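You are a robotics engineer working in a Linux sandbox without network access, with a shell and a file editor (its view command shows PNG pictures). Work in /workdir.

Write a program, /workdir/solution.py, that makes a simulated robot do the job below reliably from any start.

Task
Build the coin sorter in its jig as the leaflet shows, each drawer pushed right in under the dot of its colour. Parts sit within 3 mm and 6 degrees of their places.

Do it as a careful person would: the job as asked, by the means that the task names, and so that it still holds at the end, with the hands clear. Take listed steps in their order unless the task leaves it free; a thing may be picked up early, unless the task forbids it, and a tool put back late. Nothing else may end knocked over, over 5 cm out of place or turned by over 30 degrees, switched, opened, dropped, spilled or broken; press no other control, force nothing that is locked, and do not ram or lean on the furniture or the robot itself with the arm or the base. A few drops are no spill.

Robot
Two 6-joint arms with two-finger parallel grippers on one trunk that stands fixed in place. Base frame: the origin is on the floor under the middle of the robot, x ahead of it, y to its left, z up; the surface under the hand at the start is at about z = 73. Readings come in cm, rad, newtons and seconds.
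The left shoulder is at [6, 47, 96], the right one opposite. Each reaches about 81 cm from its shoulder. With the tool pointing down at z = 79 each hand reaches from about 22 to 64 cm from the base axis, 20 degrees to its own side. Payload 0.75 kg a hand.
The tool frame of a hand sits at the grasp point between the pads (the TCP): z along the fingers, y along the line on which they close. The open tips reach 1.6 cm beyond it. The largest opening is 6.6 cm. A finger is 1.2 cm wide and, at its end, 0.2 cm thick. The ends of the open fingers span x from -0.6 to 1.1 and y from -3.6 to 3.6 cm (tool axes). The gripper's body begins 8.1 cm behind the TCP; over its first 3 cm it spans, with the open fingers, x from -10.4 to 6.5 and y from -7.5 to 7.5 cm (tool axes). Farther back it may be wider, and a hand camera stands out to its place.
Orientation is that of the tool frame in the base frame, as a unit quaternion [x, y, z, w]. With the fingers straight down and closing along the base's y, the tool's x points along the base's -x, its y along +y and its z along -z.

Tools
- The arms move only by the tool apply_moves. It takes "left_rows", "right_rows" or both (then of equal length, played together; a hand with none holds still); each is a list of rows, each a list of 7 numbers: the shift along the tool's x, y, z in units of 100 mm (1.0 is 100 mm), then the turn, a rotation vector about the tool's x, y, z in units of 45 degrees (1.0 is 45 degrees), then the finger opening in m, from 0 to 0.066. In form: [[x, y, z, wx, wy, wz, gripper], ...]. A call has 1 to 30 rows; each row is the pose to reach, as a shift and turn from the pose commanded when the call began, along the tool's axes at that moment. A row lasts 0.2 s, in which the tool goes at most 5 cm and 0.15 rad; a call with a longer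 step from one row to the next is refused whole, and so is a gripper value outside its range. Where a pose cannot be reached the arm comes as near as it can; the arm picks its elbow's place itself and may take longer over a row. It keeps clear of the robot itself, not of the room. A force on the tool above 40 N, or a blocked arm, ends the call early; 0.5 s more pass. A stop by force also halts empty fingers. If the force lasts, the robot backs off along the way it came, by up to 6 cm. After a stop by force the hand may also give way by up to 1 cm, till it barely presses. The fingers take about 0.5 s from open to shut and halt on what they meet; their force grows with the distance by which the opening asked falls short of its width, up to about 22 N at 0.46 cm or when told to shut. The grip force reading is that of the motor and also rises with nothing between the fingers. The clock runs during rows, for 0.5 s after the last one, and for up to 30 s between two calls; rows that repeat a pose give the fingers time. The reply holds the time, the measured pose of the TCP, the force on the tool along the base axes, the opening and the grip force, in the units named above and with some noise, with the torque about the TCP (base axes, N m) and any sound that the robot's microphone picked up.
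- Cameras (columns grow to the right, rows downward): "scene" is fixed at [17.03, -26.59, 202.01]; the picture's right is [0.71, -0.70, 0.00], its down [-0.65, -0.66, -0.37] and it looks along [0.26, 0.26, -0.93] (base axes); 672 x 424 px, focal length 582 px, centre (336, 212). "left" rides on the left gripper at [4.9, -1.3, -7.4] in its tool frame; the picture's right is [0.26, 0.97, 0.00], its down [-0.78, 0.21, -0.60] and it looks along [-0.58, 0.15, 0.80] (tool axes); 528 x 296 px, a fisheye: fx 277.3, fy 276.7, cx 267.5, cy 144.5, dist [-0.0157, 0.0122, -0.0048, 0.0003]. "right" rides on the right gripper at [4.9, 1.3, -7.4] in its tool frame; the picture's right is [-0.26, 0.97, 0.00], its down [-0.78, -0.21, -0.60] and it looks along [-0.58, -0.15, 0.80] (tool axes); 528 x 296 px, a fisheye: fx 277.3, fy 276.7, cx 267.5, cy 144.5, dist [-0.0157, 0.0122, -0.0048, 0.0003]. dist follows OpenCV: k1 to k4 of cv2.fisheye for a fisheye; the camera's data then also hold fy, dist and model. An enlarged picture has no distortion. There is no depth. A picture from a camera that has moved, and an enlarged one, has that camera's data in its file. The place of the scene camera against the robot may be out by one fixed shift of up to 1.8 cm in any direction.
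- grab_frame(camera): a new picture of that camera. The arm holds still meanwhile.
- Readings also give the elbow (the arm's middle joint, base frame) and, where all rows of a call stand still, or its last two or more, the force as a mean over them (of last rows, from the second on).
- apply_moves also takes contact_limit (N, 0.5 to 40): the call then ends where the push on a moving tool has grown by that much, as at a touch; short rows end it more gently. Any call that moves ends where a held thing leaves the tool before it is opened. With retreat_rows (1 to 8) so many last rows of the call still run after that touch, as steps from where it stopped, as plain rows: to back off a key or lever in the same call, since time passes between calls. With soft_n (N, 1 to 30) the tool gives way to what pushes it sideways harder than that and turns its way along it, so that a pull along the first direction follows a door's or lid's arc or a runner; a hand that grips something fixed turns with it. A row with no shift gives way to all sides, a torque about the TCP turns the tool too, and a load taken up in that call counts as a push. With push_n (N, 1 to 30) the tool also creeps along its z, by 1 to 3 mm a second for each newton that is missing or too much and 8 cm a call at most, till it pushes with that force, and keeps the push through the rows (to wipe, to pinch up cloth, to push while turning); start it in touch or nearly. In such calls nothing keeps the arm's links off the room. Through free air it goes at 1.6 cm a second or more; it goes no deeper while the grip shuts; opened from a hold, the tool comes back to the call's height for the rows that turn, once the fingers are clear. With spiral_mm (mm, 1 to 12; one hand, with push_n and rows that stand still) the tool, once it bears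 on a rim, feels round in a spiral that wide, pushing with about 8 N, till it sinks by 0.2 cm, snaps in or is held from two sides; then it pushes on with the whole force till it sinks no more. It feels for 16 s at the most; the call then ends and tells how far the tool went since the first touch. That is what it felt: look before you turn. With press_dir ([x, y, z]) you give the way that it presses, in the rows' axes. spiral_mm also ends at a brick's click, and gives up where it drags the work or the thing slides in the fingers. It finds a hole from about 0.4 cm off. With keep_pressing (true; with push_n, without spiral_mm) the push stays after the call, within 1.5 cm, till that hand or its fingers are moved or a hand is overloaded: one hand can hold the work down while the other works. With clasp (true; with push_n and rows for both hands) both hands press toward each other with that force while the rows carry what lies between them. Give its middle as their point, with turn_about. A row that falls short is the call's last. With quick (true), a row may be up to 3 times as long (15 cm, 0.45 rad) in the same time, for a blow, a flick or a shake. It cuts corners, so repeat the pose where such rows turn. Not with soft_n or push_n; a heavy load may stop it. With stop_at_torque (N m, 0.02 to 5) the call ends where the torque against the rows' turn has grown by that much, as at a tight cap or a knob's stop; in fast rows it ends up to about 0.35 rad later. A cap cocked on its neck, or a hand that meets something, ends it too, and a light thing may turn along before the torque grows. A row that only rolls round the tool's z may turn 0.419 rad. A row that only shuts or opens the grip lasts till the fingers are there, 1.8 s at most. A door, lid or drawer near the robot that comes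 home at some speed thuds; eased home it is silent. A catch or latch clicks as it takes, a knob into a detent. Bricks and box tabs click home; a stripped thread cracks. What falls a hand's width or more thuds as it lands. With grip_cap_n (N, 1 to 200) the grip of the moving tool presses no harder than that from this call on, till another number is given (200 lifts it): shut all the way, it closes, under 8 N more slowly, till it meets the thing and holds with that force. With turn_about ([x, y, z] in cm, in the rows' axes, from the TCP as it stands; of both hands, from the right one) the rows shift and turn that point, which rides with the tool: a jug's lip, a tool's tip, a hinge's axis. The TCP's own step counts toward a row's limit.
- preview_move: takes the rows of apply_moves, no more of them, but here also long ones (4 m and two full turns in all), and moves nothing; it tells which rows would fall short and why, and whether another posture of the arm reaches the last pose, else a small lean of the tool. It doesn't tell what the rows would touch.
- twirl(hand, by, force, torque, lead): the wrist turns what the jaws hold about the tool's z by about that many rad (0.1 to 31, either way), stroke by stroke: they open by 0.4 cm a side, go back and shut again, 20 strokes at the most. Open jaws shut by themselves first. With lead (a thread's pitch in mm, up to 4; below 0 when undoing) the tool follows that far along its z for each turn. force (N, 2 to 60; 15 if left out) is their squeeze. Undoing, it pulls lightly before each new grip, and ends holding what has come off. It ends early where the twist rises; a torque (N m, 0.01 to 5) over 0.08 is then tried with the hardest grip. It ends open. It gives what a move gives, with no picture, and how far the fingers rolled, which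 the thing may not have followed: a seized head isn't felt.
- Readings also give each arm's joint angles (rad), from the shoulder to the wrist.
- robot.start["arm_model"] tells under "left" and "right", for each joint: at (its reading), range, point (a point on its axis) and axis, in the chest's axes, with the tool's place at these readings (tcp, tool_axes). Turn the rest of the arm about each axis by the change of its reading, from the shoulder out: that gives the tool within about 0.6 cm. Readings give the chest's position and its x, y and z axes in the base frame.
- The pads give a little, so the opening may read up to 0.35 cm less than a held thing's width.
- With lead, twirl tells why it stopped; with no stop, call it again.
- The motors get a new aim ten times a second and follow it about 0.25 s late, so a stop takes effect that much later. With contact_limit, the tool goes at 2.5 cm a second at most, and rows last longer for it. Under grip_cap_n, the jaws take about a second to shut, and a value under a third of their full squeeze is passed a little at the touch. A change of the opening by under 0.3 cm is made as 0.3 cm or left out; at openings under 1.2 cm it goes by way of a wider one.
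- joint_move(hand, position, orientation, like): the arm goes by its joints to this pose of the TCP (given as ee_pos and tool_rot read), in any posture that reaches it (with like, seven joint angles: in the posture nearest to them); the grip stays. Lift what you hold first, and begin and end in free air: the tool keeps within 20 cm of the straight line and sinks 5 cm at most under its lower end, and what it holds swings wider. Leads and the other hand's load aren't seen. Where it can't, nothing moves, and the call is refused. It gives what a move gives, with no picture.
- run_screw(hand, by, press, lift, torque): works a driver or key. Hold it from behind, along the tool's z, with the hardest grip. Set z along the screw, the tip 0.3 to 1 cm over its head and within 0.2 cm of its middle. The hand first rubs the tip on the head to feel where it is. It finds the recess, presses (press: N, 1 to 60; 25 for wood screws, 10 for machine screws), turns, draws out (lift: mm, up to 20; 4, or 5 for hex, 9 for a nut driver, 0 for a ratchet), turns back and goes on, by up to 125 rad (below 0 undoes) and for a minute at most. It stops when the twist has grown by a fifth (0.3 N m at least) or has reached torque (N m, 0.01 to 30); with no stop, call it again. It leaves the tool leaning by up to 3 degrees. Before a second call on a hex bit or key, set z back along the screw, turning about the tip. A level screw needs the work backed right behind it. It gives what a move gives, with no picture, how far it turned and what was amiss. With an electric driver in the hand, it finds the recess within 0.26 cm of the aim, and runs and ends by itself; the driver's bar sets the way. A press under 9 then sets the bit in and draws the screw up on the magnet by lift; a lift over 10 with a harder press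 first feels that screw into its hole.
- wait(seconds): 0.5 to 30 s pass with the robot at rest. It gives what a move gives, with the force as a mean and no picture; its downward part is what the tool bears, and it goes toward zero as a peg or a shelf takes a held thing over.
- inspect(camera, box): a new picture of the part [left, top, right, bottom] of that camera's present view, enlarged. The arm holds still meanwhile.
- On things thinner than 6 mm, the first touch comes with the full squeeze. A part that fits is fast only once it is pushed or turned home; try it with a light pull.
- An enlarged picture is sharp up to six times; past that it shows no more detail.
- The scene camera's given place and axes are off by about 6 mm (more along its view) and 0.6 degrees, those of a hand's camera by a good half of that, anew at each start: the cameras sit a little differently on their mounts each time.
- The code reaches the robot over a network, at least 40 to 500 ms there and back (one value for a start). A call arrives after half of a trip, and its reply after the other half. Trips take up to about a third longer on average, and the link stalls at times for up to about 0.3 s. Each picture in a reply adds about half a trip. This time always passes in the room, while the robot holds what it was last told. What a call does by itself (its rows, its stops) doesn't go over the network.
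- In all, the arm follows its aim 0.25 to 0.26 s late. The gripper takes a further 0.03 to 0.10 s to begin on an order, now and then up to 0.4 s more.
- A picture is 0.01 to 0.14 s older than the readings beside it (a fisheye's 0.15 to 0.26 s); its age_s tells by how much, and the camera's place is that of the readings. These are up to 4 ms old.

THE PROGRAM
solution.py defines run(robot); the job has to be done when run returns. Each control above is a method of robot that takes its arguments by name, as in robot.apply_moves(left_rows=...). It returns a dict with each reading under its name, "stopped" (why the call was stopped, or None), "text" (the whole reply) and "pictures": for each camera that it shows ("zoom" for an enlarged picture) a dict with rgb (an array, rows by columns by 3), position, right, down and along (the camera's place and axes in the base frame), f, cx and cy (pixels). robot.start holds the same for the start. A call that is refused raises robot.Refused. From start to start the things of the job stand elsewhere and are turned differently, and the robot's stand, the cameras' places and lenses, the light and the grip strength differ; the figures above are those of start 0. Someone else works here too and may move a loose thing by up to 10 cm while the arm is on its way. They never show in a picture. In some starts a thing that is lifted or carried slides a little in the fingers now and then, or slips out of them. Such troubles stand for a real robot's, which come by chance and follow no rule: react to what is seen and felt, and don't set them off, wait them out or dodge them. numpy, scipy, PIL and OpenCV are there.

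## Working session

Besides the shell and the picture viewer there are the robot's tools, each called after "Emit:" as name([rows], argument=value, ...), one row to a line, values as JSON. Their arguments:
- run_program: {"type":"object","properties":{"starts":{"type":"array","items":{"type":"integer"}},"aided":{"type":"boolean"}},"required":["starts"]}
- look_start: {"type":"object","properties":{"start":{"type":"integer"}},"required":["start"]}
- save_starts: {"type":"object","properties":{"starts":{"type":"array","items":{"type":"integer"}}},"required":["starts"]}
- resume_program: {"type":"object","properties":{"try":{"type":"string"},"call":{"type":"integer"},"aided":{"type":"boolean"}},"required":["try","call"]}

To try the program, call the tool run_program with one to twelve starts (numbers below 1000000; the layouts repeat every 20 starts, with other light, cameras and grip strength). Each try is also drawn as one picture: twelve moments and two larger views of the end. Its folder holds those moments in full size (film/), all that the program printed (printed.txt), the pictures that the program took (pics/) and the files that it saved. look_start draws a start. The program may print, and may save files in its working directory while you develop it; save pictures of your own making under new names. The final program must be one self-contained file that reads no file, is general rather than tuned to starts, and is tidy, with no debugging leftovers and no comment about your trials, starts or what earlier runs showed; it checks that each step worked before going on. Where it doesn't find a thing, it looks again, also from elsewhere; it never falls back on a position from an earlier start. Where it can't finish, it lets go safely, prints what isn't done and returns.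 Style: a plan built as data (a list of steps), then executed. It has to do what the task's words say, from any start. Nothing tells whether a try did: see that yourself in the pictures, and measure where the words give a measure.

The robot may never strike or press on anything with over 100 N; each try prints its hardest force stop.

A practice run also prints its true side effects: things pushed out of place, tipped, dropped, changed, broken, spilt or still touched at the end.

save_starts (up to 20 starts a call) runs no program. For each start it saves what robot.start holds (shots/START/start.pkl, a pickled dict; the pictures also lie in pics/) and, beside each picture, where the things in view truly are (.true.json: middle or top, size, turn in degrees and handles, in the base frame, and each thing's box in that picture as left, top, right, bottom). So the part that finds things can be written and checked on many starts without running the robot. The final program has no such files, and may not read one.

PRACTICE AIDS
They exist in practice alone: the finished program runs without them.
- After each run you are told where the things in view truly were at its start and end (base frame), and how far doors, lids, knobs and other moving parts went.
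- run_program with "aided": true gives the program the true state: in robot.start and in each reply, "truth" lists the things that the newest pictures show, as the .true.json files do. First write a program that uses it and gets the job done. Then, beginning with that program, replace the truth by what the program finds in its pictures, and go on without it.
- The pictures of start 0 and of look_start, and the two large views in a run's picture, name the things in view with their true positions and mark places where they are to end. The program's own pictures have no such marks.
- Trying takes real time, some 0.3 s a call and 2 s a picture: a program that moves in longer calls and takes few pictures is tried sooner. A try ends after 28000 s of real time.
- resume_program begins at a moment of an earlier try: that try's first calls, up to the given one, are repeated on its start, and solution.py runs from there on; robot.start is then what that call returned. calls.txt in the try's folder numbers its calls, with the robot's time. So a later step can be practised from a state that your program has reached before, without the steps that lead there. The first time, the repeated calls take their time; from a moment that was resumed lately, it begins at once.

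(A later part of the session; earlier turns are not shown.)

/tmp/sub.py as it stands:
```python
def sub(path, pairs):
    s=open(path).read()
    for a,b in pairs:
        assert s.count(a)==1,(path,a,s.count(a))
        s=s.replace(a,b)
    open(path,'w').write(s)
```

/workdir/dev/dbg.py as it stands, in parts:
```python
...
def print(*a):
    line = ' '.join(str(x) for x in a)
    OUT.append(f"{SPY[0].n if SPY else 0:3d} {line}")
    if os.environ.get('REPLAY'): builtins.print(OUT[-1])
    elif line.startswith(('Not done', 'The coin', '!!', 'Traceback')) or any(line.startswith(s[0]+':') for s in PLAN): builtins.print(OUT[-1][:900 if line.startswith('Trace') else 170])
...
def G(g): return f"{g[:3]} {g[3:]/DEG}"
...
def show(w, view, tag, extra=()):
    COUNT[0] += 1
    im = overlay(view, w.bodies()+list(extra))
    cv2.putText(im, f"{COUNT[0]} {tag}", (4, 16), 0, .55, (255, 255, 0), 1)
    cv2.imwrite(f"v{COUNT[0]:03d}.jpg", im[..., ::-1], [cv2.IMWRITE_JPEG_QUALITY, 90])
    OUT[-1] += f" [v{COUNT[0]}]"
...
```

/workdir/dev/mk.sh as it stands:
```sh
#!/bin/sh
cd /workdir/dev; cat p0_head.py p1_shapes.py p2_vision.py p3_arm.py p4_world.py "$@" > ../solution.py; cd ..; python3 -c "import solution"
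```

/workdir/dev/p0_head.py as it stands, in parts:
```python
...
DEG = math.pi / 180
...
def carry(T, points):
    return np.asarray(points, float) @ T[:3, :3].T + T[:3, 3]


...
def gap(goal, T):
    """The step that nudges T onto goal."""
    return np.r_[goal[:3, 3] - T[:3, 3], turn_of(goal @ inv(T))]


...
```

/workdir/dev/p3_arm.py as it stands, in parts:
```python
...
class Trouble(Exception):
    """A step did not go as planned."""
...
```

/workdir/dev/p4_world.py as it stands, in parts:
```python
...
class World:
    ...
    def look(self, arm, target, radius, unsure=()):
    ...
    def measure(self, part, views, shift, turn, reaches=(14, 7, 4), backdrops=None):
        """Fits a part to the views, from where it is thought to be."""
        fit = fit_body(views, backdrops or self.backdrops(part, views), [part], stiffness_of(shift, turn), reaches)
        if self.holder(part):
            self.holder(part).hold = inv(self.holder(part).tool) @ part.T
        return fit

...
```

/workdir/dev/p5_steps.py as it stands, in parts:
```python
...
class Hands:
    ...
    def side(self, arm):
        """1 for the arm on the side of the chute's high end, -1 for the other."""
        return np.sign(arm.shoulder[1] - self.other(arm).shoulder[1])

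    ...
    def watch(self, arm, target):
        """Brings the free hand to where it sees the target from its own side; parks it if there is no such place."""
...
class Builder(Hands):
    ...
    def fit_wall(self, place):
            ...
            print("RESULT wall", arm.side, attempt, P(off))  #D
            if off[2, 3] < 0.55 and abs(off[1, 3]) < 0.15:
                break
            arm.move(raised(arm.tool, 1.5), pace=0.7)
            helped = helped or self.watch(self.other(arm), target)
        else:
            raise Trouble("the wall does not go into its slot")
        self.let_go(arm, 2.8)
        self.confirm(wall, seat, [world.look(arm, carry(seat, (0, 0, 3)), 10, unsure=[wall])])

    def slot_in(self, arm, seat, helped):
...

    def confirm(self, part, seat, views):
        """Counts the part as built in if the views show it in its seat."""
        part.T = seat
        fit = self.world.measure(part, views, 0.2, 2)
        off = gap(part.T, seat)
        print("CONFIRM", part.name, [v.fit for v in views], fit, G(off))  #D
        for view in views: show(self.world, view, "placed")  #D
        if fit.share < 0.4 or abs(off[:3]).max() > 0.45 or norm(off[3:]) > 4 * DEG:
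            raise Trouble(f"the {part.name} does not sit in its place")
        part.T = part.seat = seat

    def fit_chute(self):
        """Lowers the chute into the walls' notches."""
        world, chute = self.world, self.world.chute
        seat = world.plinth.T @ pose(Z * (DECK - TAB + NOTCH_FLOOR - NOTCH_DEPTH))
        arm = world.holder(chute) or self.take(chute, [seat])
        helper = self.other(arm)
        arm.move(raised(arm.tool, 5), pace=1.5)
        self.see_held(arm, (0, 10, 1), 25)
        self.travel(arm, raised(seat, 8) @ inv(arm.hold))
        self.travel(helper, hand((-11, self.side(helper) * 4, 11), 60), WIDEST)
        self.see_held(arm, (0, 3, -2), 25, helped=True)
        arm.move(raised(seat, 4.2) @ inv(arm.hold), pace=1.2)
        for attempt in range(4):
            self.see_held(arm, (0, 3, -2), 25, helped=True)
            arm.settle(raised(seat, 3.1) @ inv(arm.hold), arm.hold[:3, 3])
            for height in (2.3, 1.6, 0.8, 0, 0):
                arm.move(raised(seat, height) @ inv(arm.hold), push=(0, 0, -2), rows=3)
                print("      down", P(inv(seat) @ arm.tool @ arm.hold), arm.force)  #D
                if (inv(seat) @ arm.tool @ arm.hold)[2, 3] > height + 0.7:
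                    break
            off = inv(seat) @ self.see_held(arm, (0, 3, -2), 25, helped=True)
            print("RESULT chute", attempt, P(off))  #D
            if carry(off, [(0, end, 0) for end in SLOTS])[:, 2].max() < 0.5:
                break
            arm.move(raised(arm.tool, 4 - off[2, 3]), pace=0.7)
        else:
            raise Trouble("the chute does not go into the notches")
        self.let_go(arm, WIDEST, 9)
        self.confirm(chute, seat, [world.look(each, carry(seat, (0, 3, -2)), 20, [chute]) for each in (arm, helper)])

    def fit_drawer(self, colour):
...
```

```bash
cd /workdir/dev; cat /tmp/sub.py; python3 - <<'E'
import sys; sys.path.insert(0,'/tmp')
from sub import sub
sub('p5_steps.py',[
('''        self.confirm(wall, seat, [world.look(arm, carry(seat, (0, 0, 3)), 10, unsure=[wall])])
''','''        self.confirm(wall, seat, [arm], (0, 0, 3), 10)
'''),
('''        self.confirm(chute, seat, [world.look(each, carry(seat, (0, 3, -2)), 20, [chute]) for each in (arm, helper)])
''','''        self.confirm(chute, seat, [arm, helper], (0, 3, -2), 20)
'''),
('''    def confirm(self, part, seat, views):
        """Counts the part as built in if the views show it in its seat."""
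        part.T = seat
        fit = self.world.measure(part, views, 0.2, 2)
        off = gap(part.T, seat)
        print("CONFIRM", part.name, [v.fit for v in views], fit, G(off))  #D
        for view in views: show(self.world, view, "placed")  #D
        if fit.share < 0.4 or abs(off[:3]).max() > 0.45 or norm(off[3:]) > 4 * DEG:
            raise Trouble(f"the {part.name} does not sit in its place")
        part.T = part.seat = seat
''','''    def confirm(self, part, seat, lookers, point, radius):
        """Counts the part as built in once it is seen in its seat: from where the hands are, or else from the side."""
        world, target = self.world, carry(seat, point)
        for movers in ([], lookers):
            for arm in movers:
                self.watch(arm, target)
            views = [world.look(arm, target, radius, unsure=[part]) for arm in lookers]
            part.T = seat
            fit = world.measure(part, views, 0.2, 2)
            off = gap(part.T, seat)
            print("CONFIRM", part.name, [v.fit for v in views], fit, G(off))  #D
            for view in views: show(self.world, view, "placed")  #D
            if FORCE_SECOND and not movers: continue  #D
            if fit.share > 0.4 and abs(off[:3]).max() < 0.45 and norm(off[3:]) < 4 * DEG:
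                part.T = part.seat = seat
                return
        raise Trouble(f"the {part.name} does not sit in its place")
'''),
])
E
echo "FORCE_SECOND = False" >> dbg.py; echo "FORCE_SECOND = True" > e8.py; ./mk.sh p5_steps.py dbg.py e8.py; grep -h CONFIRM ../runs/026_*/debug.txt | awk '{print $3,$4,$5,$6,$7,$8,$9,$10,$11,$12}' | sort | head -70
```

```text
def sub(path, pairs):
    s=open(path).read()
    for a,b in pairs:
        assert s.count(a)==1,(path,a,s.count(a))
        s=s.replace(a,b)
    open(path,'w').write(s)
chute [402 points, 80%, 672 points, 78%] 260 points, 93%
chute [440 points, 89%, 733 points, 84%] 258 points, 95%
chute [443 points, 85%, 739 points, 83%] 280 points, 98%
chute [450 points, 90%, 706 points, 84%] 274 points, 94%
chute [451 points, 92%, 710 points, 80%] 267 points, 91%
chute [460 points, 91%, 695 points, 82%] 261 points, 95%
chute [467 points, 85%, 728 points, 83%] 271 points, 93%
chute [482 points, 83%, 703 points, 83%] 215 points, 87%
chute [483 points, 87%, 717 points, 83%] 275 points, 95%
chute [487 points, 90%, 742 points, 83%] 301 points, 93%
chute [503 points, 90%, 736 points, 84%] 304 points, 96%
chute [506 points, 93%, 692 points, 81%] 266 points, 93%
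wall [563 points, 80%] 80 points, 88% [ 0.27 -0.01
wall [607 points, 83%] 74 points, 84% [ 0.04 -0.
wall [611 points, 81%] 77 points, 90% [ 0.34 -0.02
wall [634 points, 82%] 64 points, 90% [-0. 0.02 0.01]
wall [643 points, 90%] 76 points, 78% [0.2 0.03 0.02]
wall [646 points, 92%] 80 points, 81% [0.25 0.06 0.01]
wall [656 points, 86%] 77 points, 87% [ 0.08 0.
wall [665 points, 87%] 75 points, 83% [ 0.31 -0.
wall [666 points, 88%] 58 points, 69% [-0.16 -0. 0.2
wall [667 points, 81%] 67 points, 92% [0.28 0.03 0.01]
wall [668 points, 83%] 84 points, 89% [ 0.31 -0.04
wall [669 points, 84%] 78 points, 84% [ 0.29 -0.02
wall [680 points, 83%] 69 points, 92% [-0.03 0. 0.04]
wall [681 points, 93%] 73 points, 77% [0. 0.05 0.
wall [686 points, 80%] 76 points, 84% [ 0.22 -0.04
wall [689 points, 86%] 79 points, 81% [ 0.24 -0.04
wall [690 points, 91%] 68 points, 78% [ 0.28 -0.04
wall [697 points, 85%] 78 points, 83% [-0.02 -0. 0.03]
wall [702 points, 86%] 78 points, 86% [-0.03 0.02 0.06]
wall [703 points, 85%] 81 points, 84% [0.04 0.02 0.09]
wall [713 points, 83%] 78 points, 85% [ 0.01 -0.02
wall [714 points, 80%] 61 points, 88% [ 0.04 0.01
wall [720 points, 84%] 80 points, 85% [-0.05 -0.01 0.11]
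wall [721 points, 84%] 75 points, 81% [ 0.11 -0.03
wall [725 points, 84%] 76 points, 83% [ 0.17 0.03
wall [725 points, 94%] 83 points, 93% [-0.01 0.04 0.02]
wall [732 points, 81%] 68 points, 85% [ 0.01 -0.01
wall [733 points, 79%] 74 points, 91% [-0.01 0.01 0.03]
wall [733 points, 86%] 59 points, 78% [0.22 0.03 0.03]
wall [735 points, 85%] 82 points, 85% [ 0.08 -0.03
wall [737 points, 85%] 81 points, 83% [ 0.32 0.01
wall [741 points, 90%] 83 points, 94% [-0.01 -0.01 0.03]
wall [742 points, 85%] 84 points, 90% [ 0.01 -0.02
wall [742 points, 93%] 86 points, 92% [-0.02 -0.05 0.02]
wall [750 points, 88%] 67 points, 74% [ 0.34 0.03
wall [753 points, 84%] 54 points, 78% [0.2 0.02 0.03]
wall [758 points, 90%] 42 points, 60% [0.11 0.05 0.25]
wall [766 points, 92%] 74 points, 82% [0.22 0.06 0.03]
wall [779 points, 92%] 76 points, 80% [0.25 0. 0.01]
wall [780 points, 93%] 75 points, 85% [ 0.27 0.03
wall [787 points, 88%] 26 points, 39% [ 0.18 -0.05
wall [794 points, 84%] 66 points, 89% [0.23 0.06 0.
wall [808 points, 87%] 66 points, 71% [0.11 0.01 0.06]
wall [815 points, 90%] 54 points, 79% [-0.06 0. 0.1
wall [816 points, 90%] 68 points, 78% [0.04 0.02 0.
wall [820 points, 86%] 62 points, 83% [0.23 0.02 0.02]
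wall [823 points, 84%] 79 points, 85% [0.01 0.01 0.05]
wall [830 points, 89%] 75 points, 84% [0.08 0.04 0.1
wall [836 points, 88%] 96 points, 85% [ 0.01 0.01
```

Emit:
run_program(starts=[41,45])

```text
start 41: the program ran to its end; ended at 672 s after 315 calls; force stops 0; side effects: none; picture: runs/027_start41/film.png
truly, at the start (base frame, cm): sorter wall middle [52.0, 16.0, 78.9], turned -90.0 degrees; sorter wall middle [52.0, 20.2, 78.9], turned -90.0 degrees; sorter wall middle [52.0, 24.4, 78.9], turned -90.0 degrees; sorter wall middle [52.0, 28.6, 78.9], turned -90.0 degrees; coin chute middle [65.0, 18.5, 79.8], turned -90.0 degrees; white coin drawer middle [45.8, -26.5, 76.8], turned -90.0 degrees; yellow coin drawer middle [58.8, -22.0, 76.8], turned -90.0 degrees; red coin drawer middle [45.8, -17.5, 76.8], turned -90.0 degrees; sorter plinth middle [53.0, 0.0, 76.5], turned -90.0 degrees; sorter board middle [54.0, 0.0, 74.7], turned -90.0 degrees
truly, at the end (base frame, cm): sorter wall middle [53.1, -8.7, 79.6], turned 90.0 degrees; sorter wall middle [53.1, -2.9, 79.6], turned -90.0 degrees; sorter wall middle [53.1, 2.9, 79.6], turned -90.0 degrees; sorter wall middle [53.1, 8.7, 79.6], turned -90.0 degrees; coin chute middle [53.1, 0.0, 85.8], turned -90.0 degrees; white coin drawer middle [52.7, 5.8, 78.6], turned -90.0 degrees; yellow coin drawer middle [52.7, 0.0, 78.6], turned -90.0 degrees; red coin drawer middle [52.7, -5.8, 78.6], turned -90.0 degrees
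315 The coin sorter is built.

start 45: the program ran to its end; ended at 811 s after 364 calls; force stops 0; side effects: none; picture: runs/027_start45/film.png
truly, at the start (base frame, cm): sorter wall middle [52.0, 11.0, 78.9], turned -90.0 degrees; sorter wall middle [52.0, 15.2, 78.9], turned -90.0 degrees; sorter wall middle [52.0, 19.4, 78.9], turned -90.0 degrees; sorter wall middle [52.0, 23.6, 78.9], turned -90.0 degrees; coin chute middle [65.0, 13.5, 79.8], turned -90.0 degrees; white coin drawer middle [45.9, -31.5, 76.8], turned -90.0 degrees; yellow coin drawer middle [58.9, -27.0, 76.8], turned -90.0 degrees; red coin drawer middle [45.9, -22.5, 76.8], turned -90.0 degrees; sorter plinth middle [53.0, -5.0, 76.5], turned -90.0 degrees; sorter board middle [54.0, -5.0, 74.7], turned -90.0 degrees
truly, at the end (base frame, cm): sorter wall middle [53.1, -13.7, 79.6], turned 90.0 degrees; sorter wall middle [53.1, -7.9, 79.6], turned 90.0 degrees; sorter wall middle [53.1, -2.1, 79.6], turned -90.0 degrees; sorter wall middle [53.0, 3.7, 79.6], turned -90.0 degrees; coin chute middle [53.1, -5.0, 85.8], turned -90.0 degrees; white coin drawer middle [52.7, 0.7, 78.6], turned -90.0 degrees; yellow coin drawer middle [52.7, -5.1, 78.6], turned -90.0 degrees; red coin drawer middle [52.7, -10.9, 78.6], turned -90.0 degrees
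217 push in the red drawer: the red drawer is no longer where it was
364 The coin sorter is built.
```

```bash
cd /workdir; grep -h "CONFIRM\|POOR" runs/027_*/debug.txt | cut -c1-200
```

```text
 66 CONFIRM wall [699 points, 81%] 80 points, 87% [ 0.18  0.02 -0.04] [ 0.01 -0.03  0.1 ] [v15]
 69 CONFIRM wall [891 points, 84%] 106 points, 91% [ 0.13  0.09 -0.06] [-0.14 -0.11  0.03] [v16]
100 CONFIRM wall [595 points, 90%] 73 points, 74% [-0.    0.    0.03] [0.04 0.26 0.33] [v21]
103 CONFIRM wall [688 points, 86%] 86 points, 93% [ 0.07 -0.02 -0.03] [ 0.17 -0.11 -0.04] [v22]
131 CONFIRM wall [647 points, 83%] 82 points, 82% [ 0.03 -0.01  0.03] [ 0.11 -0.05  0.2 ] [v27]
134 CONFIRM wall [779 points, 85%] 81 points, 90% [0.02 0.01 0.01] [ 0.08 -0.07  0.05] [v28]
162 CONFIRM wall [629 points, 87%] 66 points, 88% [0.04 0.02 0.01] [ 0.02  0.31 -0.22] [v33]
165 CONFIRM wall [706 points, 82%] 81 points, 89% [ 0.08  0.02 -0.01] [-0.13 -0.   -0.39] [v34]
195 CONFIRM chute [424 points, 86%, 677 points, 81%] 260 points, 91% [-0.08  0.06  0.04] [ 0.04  0.15 -0.19] [v43] [v44]
199 CONFIRM chute [635 points, 70%, 599 points, 88%] 329 points, 88% [-0.04  0.06  0.04] [ 0.06  0.14 -0.06] [v45] [v46]
 64 CONFIRM wall [706 points, 85%] 83 points, 84% [ 0.27 -0.01  0.01] [ 0.28  0.33 -0.13] [v15]
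 67 CONFIRM wall [647 points, 58%] 111 points, 86% [ 0.05  0.02 -0.01] [ 0.04 -0.02 -0.13] [v16]
117 CONFIRM wall [542 points, 73%] 71 points, 77% [ 0.29 -0.01  0.  ] [ 0.12  0.33 -0.38] [v25]
120 CONFIRM wall [839 points, 75%] 68 points, 81% [ 0.08  0.09 -0.04] [ 0.26 -0.19 -0.19] [v26]
149 CONFIRM wall [672 points, 84%] 72 points, 88% [ 0.31  0.03 -0.09] [-0.07  1.64  0.25] [v31]
152 CONFIRM wall [802 points, 86%] 80 points, 93% [ 0.06 -0.01 -0.05] [ 0.08 -0.07  0.06] [v32]
179 CONFIRM wall [764 points, 86%] 61 points, 88% [0.28 0.06 0.06] [ 0.16 -0.05  0.11] [v37]
182 CONFIRM wall [772 points, 91%] 78 points, 88% [-0.05  0.09  0.04] [-0.03  0.1  -0.12] [v38]
193 POOR LOOK 176 points, 48% 86 points, 89%
193 POOR LOOK 178 points, 49% 86 points, 89%
210 CONFIRM chute [340 points, 71%, 635 points, 75%] 184 points, 87% [-0.06  0.03  0.04] [ 0.14  0.45 -0.37] [v47] [v48]
214 CONFIRM chute [623 points, 67%, 616 points, 92%] 315 points, 81% [-0.01  0.02  0.05] [ 0.07  0.27 -0.12] [v49] [v50]
```

```bash
cd /workdir/dev; sed -i '/FORCE_SECOND/d' p5_steps.py dbg.py; rm e8.py; ./mk.sh p5_steps.py dbg.py
```

```text
(no output)
```

Emit:
run_program(starts=[42,44,46,47,48,49,50,51,52,53,54,115])

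```text
start 42: the program ran to its end; ended at 690 s after 297 calls; force stops 0; side effects: none; picture: runs/028_start42/film.png
truly, at the start (base frame, cm): sorter wall middle [52.0, 16.0, 78.9], turned -90.0 degrees; sorter wall middle [52.0, 20.2, 78.9], turned -90.0 degrees; sorter wall middle [52.0, 24.4, 78.9], turned -90.0 degrees; sorter wall middle [52.0, 28.6, 78.9], turned -90.0 degrees; coin chute middle [65.0, 18.5, 79.8], turned -90.0 degrees; white coin drawer middle [45.8, -26.5, 76.8], turned -90.0 degrees; yellow coin drawer middle [58.8, -22.0, 76.8], turned -90.0 degrees; red coin drawer middle [45.8, -17.5, 76.8], turned -90.0 degrees; sorter plinth middle [53.0, 0.0, 76.5], turned -90.0 degrees; sorter board middle [54.0, 0.0, 74.7], turned -90.0 degrees
truly, at the end (base frame, cm): sorter wall middle [53.1, -8.7, 79.6], turned 90.0 degrees; sorter wall middle [53.1, -2.9, 79.6], turned -90.0 degrees; sorter wall middle [53.1, 2.9, 79.6], turned -90.0 degrees; sorter wall middle [53.1, 8.7, 79.6], turned -91.0 degrees; coin chute middle [53.1, 0.0, 85.8], turned -90.0 degrees; white coin drawer middle [52.7, 5.7, 78.6], turned -90.0 degrees; yellow coin drawer middle [52.7, -0.1, 78.6], turned -90.0 degrees; red coin drawer middle [52.7, -5.9, 78.6], turned -90.0 degrees
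297 The coin sorter is built.

start 44: the program ran to its end; ended at 621 s after 296 calls; force stops 0; side effects: none; picture: runs/028_start44/film.png
truly, at the start (base frame, cm): sorter wall middle [52.0, 16.0, 78.9], turned -90.0 degrees; sorter wall middle [52.0, 20.2, 78.9], turned -90.0 degrees; sorter wall middle [52.0, 24.4, 78.9], turned -90.0 degrees; sorter wall middle [52.0, 28.6, 78.9], turned -90.0 degrees; coin chute middle [65.0, 18.5, 79.8], turned -90.0 degrees; white coin drawer middle [45.8, -26.5, 76.8], turned -90.0 degrees; yellow coin drawer middle [58.8, -22.0, 76.8], turned -90.0 degrees; red coin drawer middle [45.8, -17.5, 76.8], turned -90.0 degrees; sorter plinth middle [53.0, 0.0, 76.5], turned -90.0 degrees; sorter board middle [54.0, 0.0, 74.7], turned -90.0 degrees
truly, at the end (base frame, cm): sorter wall middle [53.1, -8.8, 79.6], turned 90.0 degrees; sorter wall middle [53.1, -3.0, 79.6], turned -90.0 degrees; sorter wall middle [53.1, 2.8, 79.6], turned -90.0 degrees; sorter wall middle [53.1, 8.7, 79.6], turned -90.0 degrees; coin chute middle [53.1, 0.0, 85.8], turned -90.0 degrees; white coin drawer middle [52.7, 5.8, 78.6], turned -90.0 degrees; yellow coin drawer middle [52.7, -0.1, 78.6], turned -90.0 degrees; red coin drawer middle [52.7, -5.9, 78.6], turned -90.0 degrees
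296 The coin sorter is built.

start 46: the program ran to its end; ended at 649 s after 293 calls; force stops 0; side effects: none; picture: runs/028_start46/film.png
truly, at the start (base frame, cm): sorter wall middle [52.0, 16.0, 78.9], turned -90.0 degrees; sorter wall middle [52.0, 20.2, 78.9], turned -90.0 degrees; sorter wall middle [52.0, 24.4, 78.9], turned -90.0 degrees; sorter wall middle [52.0, 28.6, 78.9], turned -90.0 degrees; coin chute middle [65.0, 18.5, 79.8], turned -90.0 degrees; white coin drawer middle [45.9, -26.5, 76.8], turned -90.0 degrees; yellow coin drawer middle [58.9, -22.0, 76.8], turned -90.0 degrees; red coin drawer middle [45.9, -17.5, 76.8], turned -90.0 degrees; sorter plinth middle [53.0, 0.0, 76.5], turned -90.0 degrees; sorter board middle [54.0, 0.0, 74.7], turned -90.0 degrees
truly, at the end (base frame, cm): sorter wall middle [53.1, -8.7, 79.6], turned 90.0 degrees; sorter wall middle [53.1, -2.9, 79.6], turned -90.0 degrees; sorter wall middle [53.1, 2.8, 79.6], turned -90.0 degrees; sorter wall middle [53.1, 8.7, 79.6], turned -90.0 degrees; coin chute middle [53.1, 0.0, 85.8], turned -90.0 degrees; white coin drawer middle [52.7, 5.7, 78.6], turned -90.0 degrees; yellow coin drawer middle [52.7, -0.1, 78.6], turned -90.0 degrees; red coin drawer middle [52.7, -5.9, 78.6], turned -90.0 degrees
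293 The coin sorter is built.

start 47: the program ran to its end; ended at 824 s after 323 calls; force stops 0; side effects: none; picture: runs/028_start47/film.png
truly, at the start (base frame, cm): sorter wall middle [52.0, 11.0, 78.9], turned -90.0 degrees; sorter wall middle [52.0, 15.2, 78.9], turned -90.0 degrees; sorter wall middle [52.0, 19.4, 78.9], turned -90.0 degrees; sorter wall middle [52.0, 23.6, 78.9], turned -90.0 degrees; coin chute middle [65.0, 13.5, 79.8], turned -90.0 degrees; white coin drawer middle [45.8, -31.5, 76.8], turned -90.0 degrees; yellow coin drawer middle [58.8, -27.0, 76.8], turned -90.0 degrees; red coin drawer middle [45.8, -22.5, 76.8], turned -90.0 degrees; sorter plinth middle [53.0, -5.0, 76.5], turned -90.0 degrees; sorter board middle [54.0, -5.0, 74.7], turned -90.0 degrees
truly, at the end (base frame, cm): sorter wall middle [53.1, -13.8, 79.6], turned 90.0 degrees; sorter wall middle [53.1, -8.0, 79.6], turned 90.0 degrees; sorter wall middle [53.1, -2.2, 79.6], turned -90.0 degrees; sorter wall middle [53.1, 3.7, 79.6], turned -91.0 degrees; coin chute middle [53.1, -5.0, 85.8], turned -90.0 degrees; white coin drawer middle [52.7, 0.7, 78.6], turned -90.0 degrees; yellow coin drawer middle [52.7, -5.2, 78.6], turned -90.0 degrees; red coin drawer middle [52.7, -11.0, 78.6], turned -90.0 degrees
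323 The coin sorter is built.

start 48: the program ran to its end; ended at 676 s after 273 calls; force stops 0; side effects: none; picture: runs/028_start48/film.png
truly, at the start (base frame, cm): sorter wall middle [52.0, 16.0, 78.9], turned -90.0 degrees; sorter wall middle [52.0, 20.2, 78.9], turned -90.0 degrees; sorter wall middle [52.0, 24.4, 78.9], turned -90.0 degrees; sorter wall middle [52.0, 28.6, 78.9], turned -90.0 degrees; coin chute middle [65.0, 18.5, 79.8], turned -90.0 degrees; white coin drawer middle [45.8, -26.5, 76.8], turned -90.0 degrees; yellow coin drawer middle [58.8, -22.0, 76.8], turned -90.0 degrees; red coin drawer middle [45.8, -17.5, 76.8], turned -90.0 degrees; sorter plinth middle [53.0, 0.0, 76.5], turned -90.0 degrees; sorter board middle [54.0, 0.0, 74.7], turned -90.0 degrees
truly, at the end (base frame, cm): sorter wall middle [53.1, -8.7, 79.6], turned 90.0 degrees; sorter wall middle [53.1, -2.9, 79.6], turned -90.0 degrees; sorter wall middle [53.1, 2.9, 79.6], turned -90.0 degrees; sorter wall middle [53.1, 8.7, 79.6], turned -91.0 degrees; coin chute middle [53.1, 0.0, 85.8], turned -90.0 degrees; white coin drawer middle [52.7, 5.8, 78.6], turned -90.0 degrees; yellow coin drawer middle [52.7, -0.1, 78.6], turned -90.0 degrees; red coin drawer middle [52.7, -5.9, 78.6], turned -90.0 degrees
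273 The coin sorter is built.

start 49: the program ran to its end; ended at 625 s after 241 calls; force stops 0; side effects: none; picture: runs/028_start49/film.png
truly, at the start (base frame, cm): sorter wall middle [52.0, 16.0, 78.9], turned -90.0 degrees; sorter wall middle [52.0, 20.2, 78.9], turned -90.0 degrees; sorter wall middle [52.0, 24.4, 78.9], turned -90.0 degrees; sorter wall middle [52.0, 28.6, 78.9], turned -90.0 degrees; coin chute middle [65.0, 18.5, 79.8], turned -90.0 degrees; white coin drawer middle [45.9, -26.5, 76.8], turned -90.0 degrees; yellow coin drawer middle [58.9, -22.0, 76.8], turned -90.0 degrees; red coin drawer middle [45.9, -17.5, 76.8], turned -90.0 degrees; sorter plinth middle [53.0, 0.0, 76.5], turned -90.0 degrees; sorter board middle [54.0, 0.0, 74.7], turned -90.0 degrees
truly, at the end (base frame, cm): sorter wall middle [53.0, -8.7, 79.6], turned 90.0 degrees; sorter wall middle [53.0, -2.9, 79.6], turned -90.0 degrees; sorter wall middle [53.0, 2.9, 79.6], turned -90.0 degrees; sorter wall middle [53.0, 8.7, 79.6], turned -90.0 degrees; coin chute middle [65.0, 18.5, 79.8], turned -90.0 degrees; white coin drawer middle [45.9, -26.5, 76.8], turned -90.0 degrees; yellow coin drawer middle [58.9, -22.0, 76.8], turned -90.0 degrees; red coin drawer middle [45.9, -17.5, 76.8], turned -90.0 degrees
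146 set the chute into the notches: the left hand came down on something
170 set the chute into the notches: the left hand came down on something
190 set the chute into the notches: the left hand came down on something
212 set the chute into the notches: the left hand came down on something
237 set the chute into the notches: the left hand came down on something
241 Not done: set the chute into the notches; push in the red drawer; push in the yellow drawer; push in the white drawer; clear the hands

start 50: the program ran to its end; ended at 645 s after 280 calls; force stops 0; side effects: none; picture: runs/028_start50/film.png
truly, at the start (base frame, cm): sorter wall middle [52.0, 16.0, 78.9], turned -90.0 degrees; sorter wall middle [52.0, 20.2, 78.9], turned -90.0 degrees; sorter wall middle [52.0, 24.4, 78.9], turned -90.0 degrees; sorter wall middle [52.0, 28.6, 78.9], turned -90.0 degrees; coin chute middle [65.0, 18.5, 79.8], turned -90.0 degrees; white coin drawer middle [45.8, -26.5, 76.8], turned -90.0 degrees; yellow coin drawer middle [58.8, -22.0, 76.8], turned -90.0 degrees; red coin drawer middle [45.8, -17.5, 76.8], turned -90.0 degrees; sorter plinth middle [53.0, 0.0, 76.5], turned -90.0 degrees; sorter board middle [54.0, 0.0, 74.7], turned -90.0 degrees
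truly, at the end (base frame, cm): sorter wall middle [53.1, -8.7, 79.6], turned 90.0 degrees; sorter wall middle [53.1, -2.9, 79.6], turned -90.0 degrees; sorter wall middle [53.1, 2.8, 79.6], turned -90.0 degrees; sorter wall middle [53.1, 8.7, 79.6], turned -91.0 degrees; coin chute middle [53.1, 0.0, 85.8], turned -90.0 degrees; white coin drawer middle [52.7, 5.8, 78.6], turned -90.0 degrees; yellow coin drawer middle [52.7, -0.1, 78.6], turned -90.0 degrees; red coin drawer middle [52.7, -5.9, 78.6], turned -90.0 degrees
280 The coin sorter is built.

start 51: the program ran to its end; ended at 634 s after 299 calls; force stops 0; side effects: none; picture: runs/028_start51/film.png
truly, at the start (base frame, cm): sorter wall middle [52.0, 16.0, 78.9], turned -90.0 degrees; sorter wall middle [52.0, 20.2, 78.9], turned -90.0 degrees; sorter wall middle [52.0, 24.4, 78.9], turned -90.0 degrees; sorter wall middle [52.0, 28.6, 78.9], turned -90.0 degrees; coin chute middle [65.0, 18.5, 79.8], turned -90.0 degrees; white coin drawer middle [45.9, -26.5, 76.8], turned -90.0 degrees; yellow coin drawer middle [58.9, -22.0, 76.8], turned -90.0 degrees; red coin drawer middle [45.9, -17.5, 76.8], turned -90.0 degrees; sorter plinth middle [53.0, 0.0, 76.5], turned -90.0 degrees; sorter board middle [54.0, 0.0, 74.7], turned -90.0 degrees
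truly, at the end (base frame, cm): sorter wall middle [53.1, -8.7, 79.6], turned 90.0 degrees; sorter wall middle [53.1, -2.9, 79.6], turned -90.0 degrees; sorter wall middle [53.1, 2.9, 79.6], turned -90.0 degrees; sorter wall middle [53.1, 8.7, 79.6], turned -91.0 degrees; coin chute middle [53.1, 0.0, 85.8], turned -90.0 degrees; white coin drawer middle [52.7, 5.8, 78.6], turned -90.0 degrees; yellow coin drawer middle [52.7, 0.0, 78.6], turned -90.0 degrees; red coin drawer middle [52.7, -5.8, 78.6], turned -90.0 degrees
299 The coin sorter is built.

start 52: the program ran to its end; ended at 798 s after 341 calls; force stops 0; side effects: none; picture: runs/028_start52/film.png
truly, at the start (base frame, cm): sorter wall middle [52.0, 16.0, 78.9], turned -90.0 degrees; sorter wall middle [52.0, 20.2, 78.9], turned -90.0 degrees; sorter wall middle [52.0, 24.4, 78.9], turned -90.0 degrees; sorter wall middle [52.0, 28.6, 78.9], turned -90.0 degrees; coin chute middle [65.0, 18.5, 79.8], turned -90.0 degrees; white coin drawer middle [45.8, -26.5, 76.8], turned -90.0 degrees; yellow coin drawer middle [58.8, -22.0, 76.8], turned -90.0 degrees; red coin drawer middle [45.8, -17.5, 76.8], turned -90.0 degrees; sorter plinth middle [53.0, 0.0, 76.5], turned -90.0 degrees; sorter board middle [54.0, 0.0, 74.7], turned -90.0 degrees
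truly, at the end (base frame, cm): sorter wall middle [53.1, -8.7, 79.6], turned 90.0 degrees; sorter wall middle [53.1, -2.9, 79.6], turned -90.0 degrees; sorter wall middle [53.1, 2.9, 79.6], turned -90.0 degrees; sorter wall middle [53.1, 8.7, 79.6], turned -90.0 degrees; coin chute middle [53.1, 0.0, 85.8], turned -90.0 degrees; white coin drawer middle [52.7, 5.7, 78.6], turned -90.0 degrees; yellow coin drawer middle [52.7, -0.1, 78.6], turned -90.0 degrees; red coin drawer middle [52.7, -5.9, 78.6], turned -90.0 degrees
201 !! drawer blocked 0 [-4.26 -0.21  0.13]
211 !! drawer blocked 1 [-3.79 -0.33  0.38]
246 push in the yellow drawer: the yellow drawer is no longer where it was
341 The coin sorter is built.

start 53: the program ran to its end; ended at 691 s after 314 calls; force stops 0; side effects: none; picture: runs/028_start53/film.png
truly, at the start (base frame, cm): sorter wall middle [52.0, 16.0, 78.9], turned -90.0 degrees; sorter wall middle [52.0, 20.2, 78.9], turned -90.0 degrees; sorter wall middle [52.0, 24.4, 78.9], turned -90.0 degrees; sorter wall middle [52.0, 28.6, 78.9], turned -90.0 degrees; coin chute middle [65.0, 18.5, 79.8], turned -90.0 degrees; white coin drawer middle [45.9, -26.5, 76.8], turned -90.0 degrees; yellow coin drawer middle [58.9, -22.0, 76.8], turned -90.0 degrees; red coin drawer middle [45.9, -17.5, 76.8], turned -90.0 degrees; sorter plinth middle [53.0, 0.0, 76.5], turned -90.0 degrees; sorter board middle [54.0, 0.0, 74.7], turned -90.0 degrees
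truly, at the end (base frame, cm): sorter wall middle [53.1, -8.7, 79.6], turned 90.0 degrees; sorter wall middle [53.1, -2.9, 79.6], turned -90.0 degrees; sorter wall middle [53.1, 2.8, 79.6], turned -90.0 degrees; sorter wall middle [53.0, 8.7, 79.6], turned -90.0 degrees; coin chute middle [53.1, 0.0, 85.8], turned -90.0 degrees; white coin drawer middle [52.7, 5.7, 78.6], turned -90.0 degrees; yellow coin drawer middle [52.7, -0.1, 78.6], turned -90.0 degrees; red coin drawer middle [52.7, -5.8, 78.6], turned -89.0 degrees
215 push in the yellow drawer: the fingers missed the yellow drawer
314 The coin sorter is built.

start 54: the program ran to its end; ended at 633 s after 291 calls; force stops 0; side effects: none; picture: runs/028_start54/film.png
truly, at the start (base frame, cm): sorter wall middle [52.0, 16.0, 78.9], turned -90.0 degrees; sorter wall middle [52.0, 20.2, 78.9], turned -90.0 degrees; sorter wall middle [52.0, 24.4, 78.9], turned -90.0 degrees; sorter wall middle [52.0, 28.6, 78.9], turned -90.0 degrees; coin chute middle [65.0, 18.5, 79.8], turned -90.0 degrees; white coin drawer middle [45.9, -26.5, 76.8], turned -90.0 degrees; yellow coin drawer middle [58.9, -22.0, 76.8], turned -90.0 degrees; red coin drawer middle [45.9, -17.5, 76.8], turned -90.0 degrees; sorter plinth middle [53.0, 0.0, 76.5], turned -90.0 degrees; sorter board middle [54.0, 0.0, 74.7], turned -90.0 degrees
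truly, at the end (base frame, cm): sorter wall middle [53.1, -8.7, 79.6], turned 90.0 degrees; sorter wall middle [53.1, -2.9, 79.6], turned -90.0 degrees; sorter wall middle [53.1, 2.9, 79.6], turned -90.0 degrees; sorter wall middle [53.0, 8.7, 79.6], turned -90.0 degrees; coin chute middle [53.1, 0.0, 85.8], turned -90.0 degrees; white coin drawer middle [52.7, 5.8, 78.6], turned -90.0 degrees; yellow coin drawer middle [52.7, -0.1, 78.6], turned -89.0 degrees; red coin drawer middle [52.7, -5.9, 78.6], turned -90.0 degrees
291 The coin sorter is built.

start 115: the program ran to its end; ended at 1181 s after 535 calls; force stops 0; side effects: none; picture: runs/028_start115/film.png
truly, at the start (base frame, cm): sorter wall middle [52.0, 6.0, 78.9], turned -90.0 degrees; sorter wall middle [52.0, 10.2, 78.9], turned -90.0 degrees; sorter wall middle [52.0, 14.4, 78.9], turned -90.0 degrees; sorter wall middle [52.0, 18.6, 78.9], turned -90.0 degrees; coin chute middle [65.0, 8.5, 79.8], turned -90.0 degrees; white coin drawer middle [45.9, -36.5, 76.8], turned -90.0 degrees; yellow coin drawer middle [58.9, -32.0, 76.8], turned -90.0 degrees; red coin drawer middle [45.9, -27.5, 76.8], turned -90.0 degrees; sorter plinth middle [53.0, -10.0, 76.5], turned -90.0 degrees; sorter board middle [54.0, -10.0, 74.7], turned -90.0 degrees
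truly, at the end (base frame, cm): sorter wall middle [53.8, -25.7, 75.2], turned 92.0 degrees; sorter wall middle [53.1, -12.9, 79.6], turned 90.0 degrees; sorter wall middle [53.1, -7.1, 79.6], turned 91.0 degrees; sorter wall middle [53.1, -1.3, 79.6], turned -90.0 degrees; coin chute middle [53.1, -10.0, 85.8], turned -90.0 degrees; white coin drawer middle [52.7, -4.2, 78.6], turned -90.0 degrees; yellow coin drawer middle [52.7, -10.1, 78.6], turned -90.0 degrees; red coin drawer middle [52.7, -15.9, 78.6], turned -90.0 degrees
231 set the chute into the notches: the left arm can't reach that far
295 set the chute into the notches: the left arm can't reach that far
360 set the chute into the notches: the left arm can't reach that far
535 The coin sorter is built.
```

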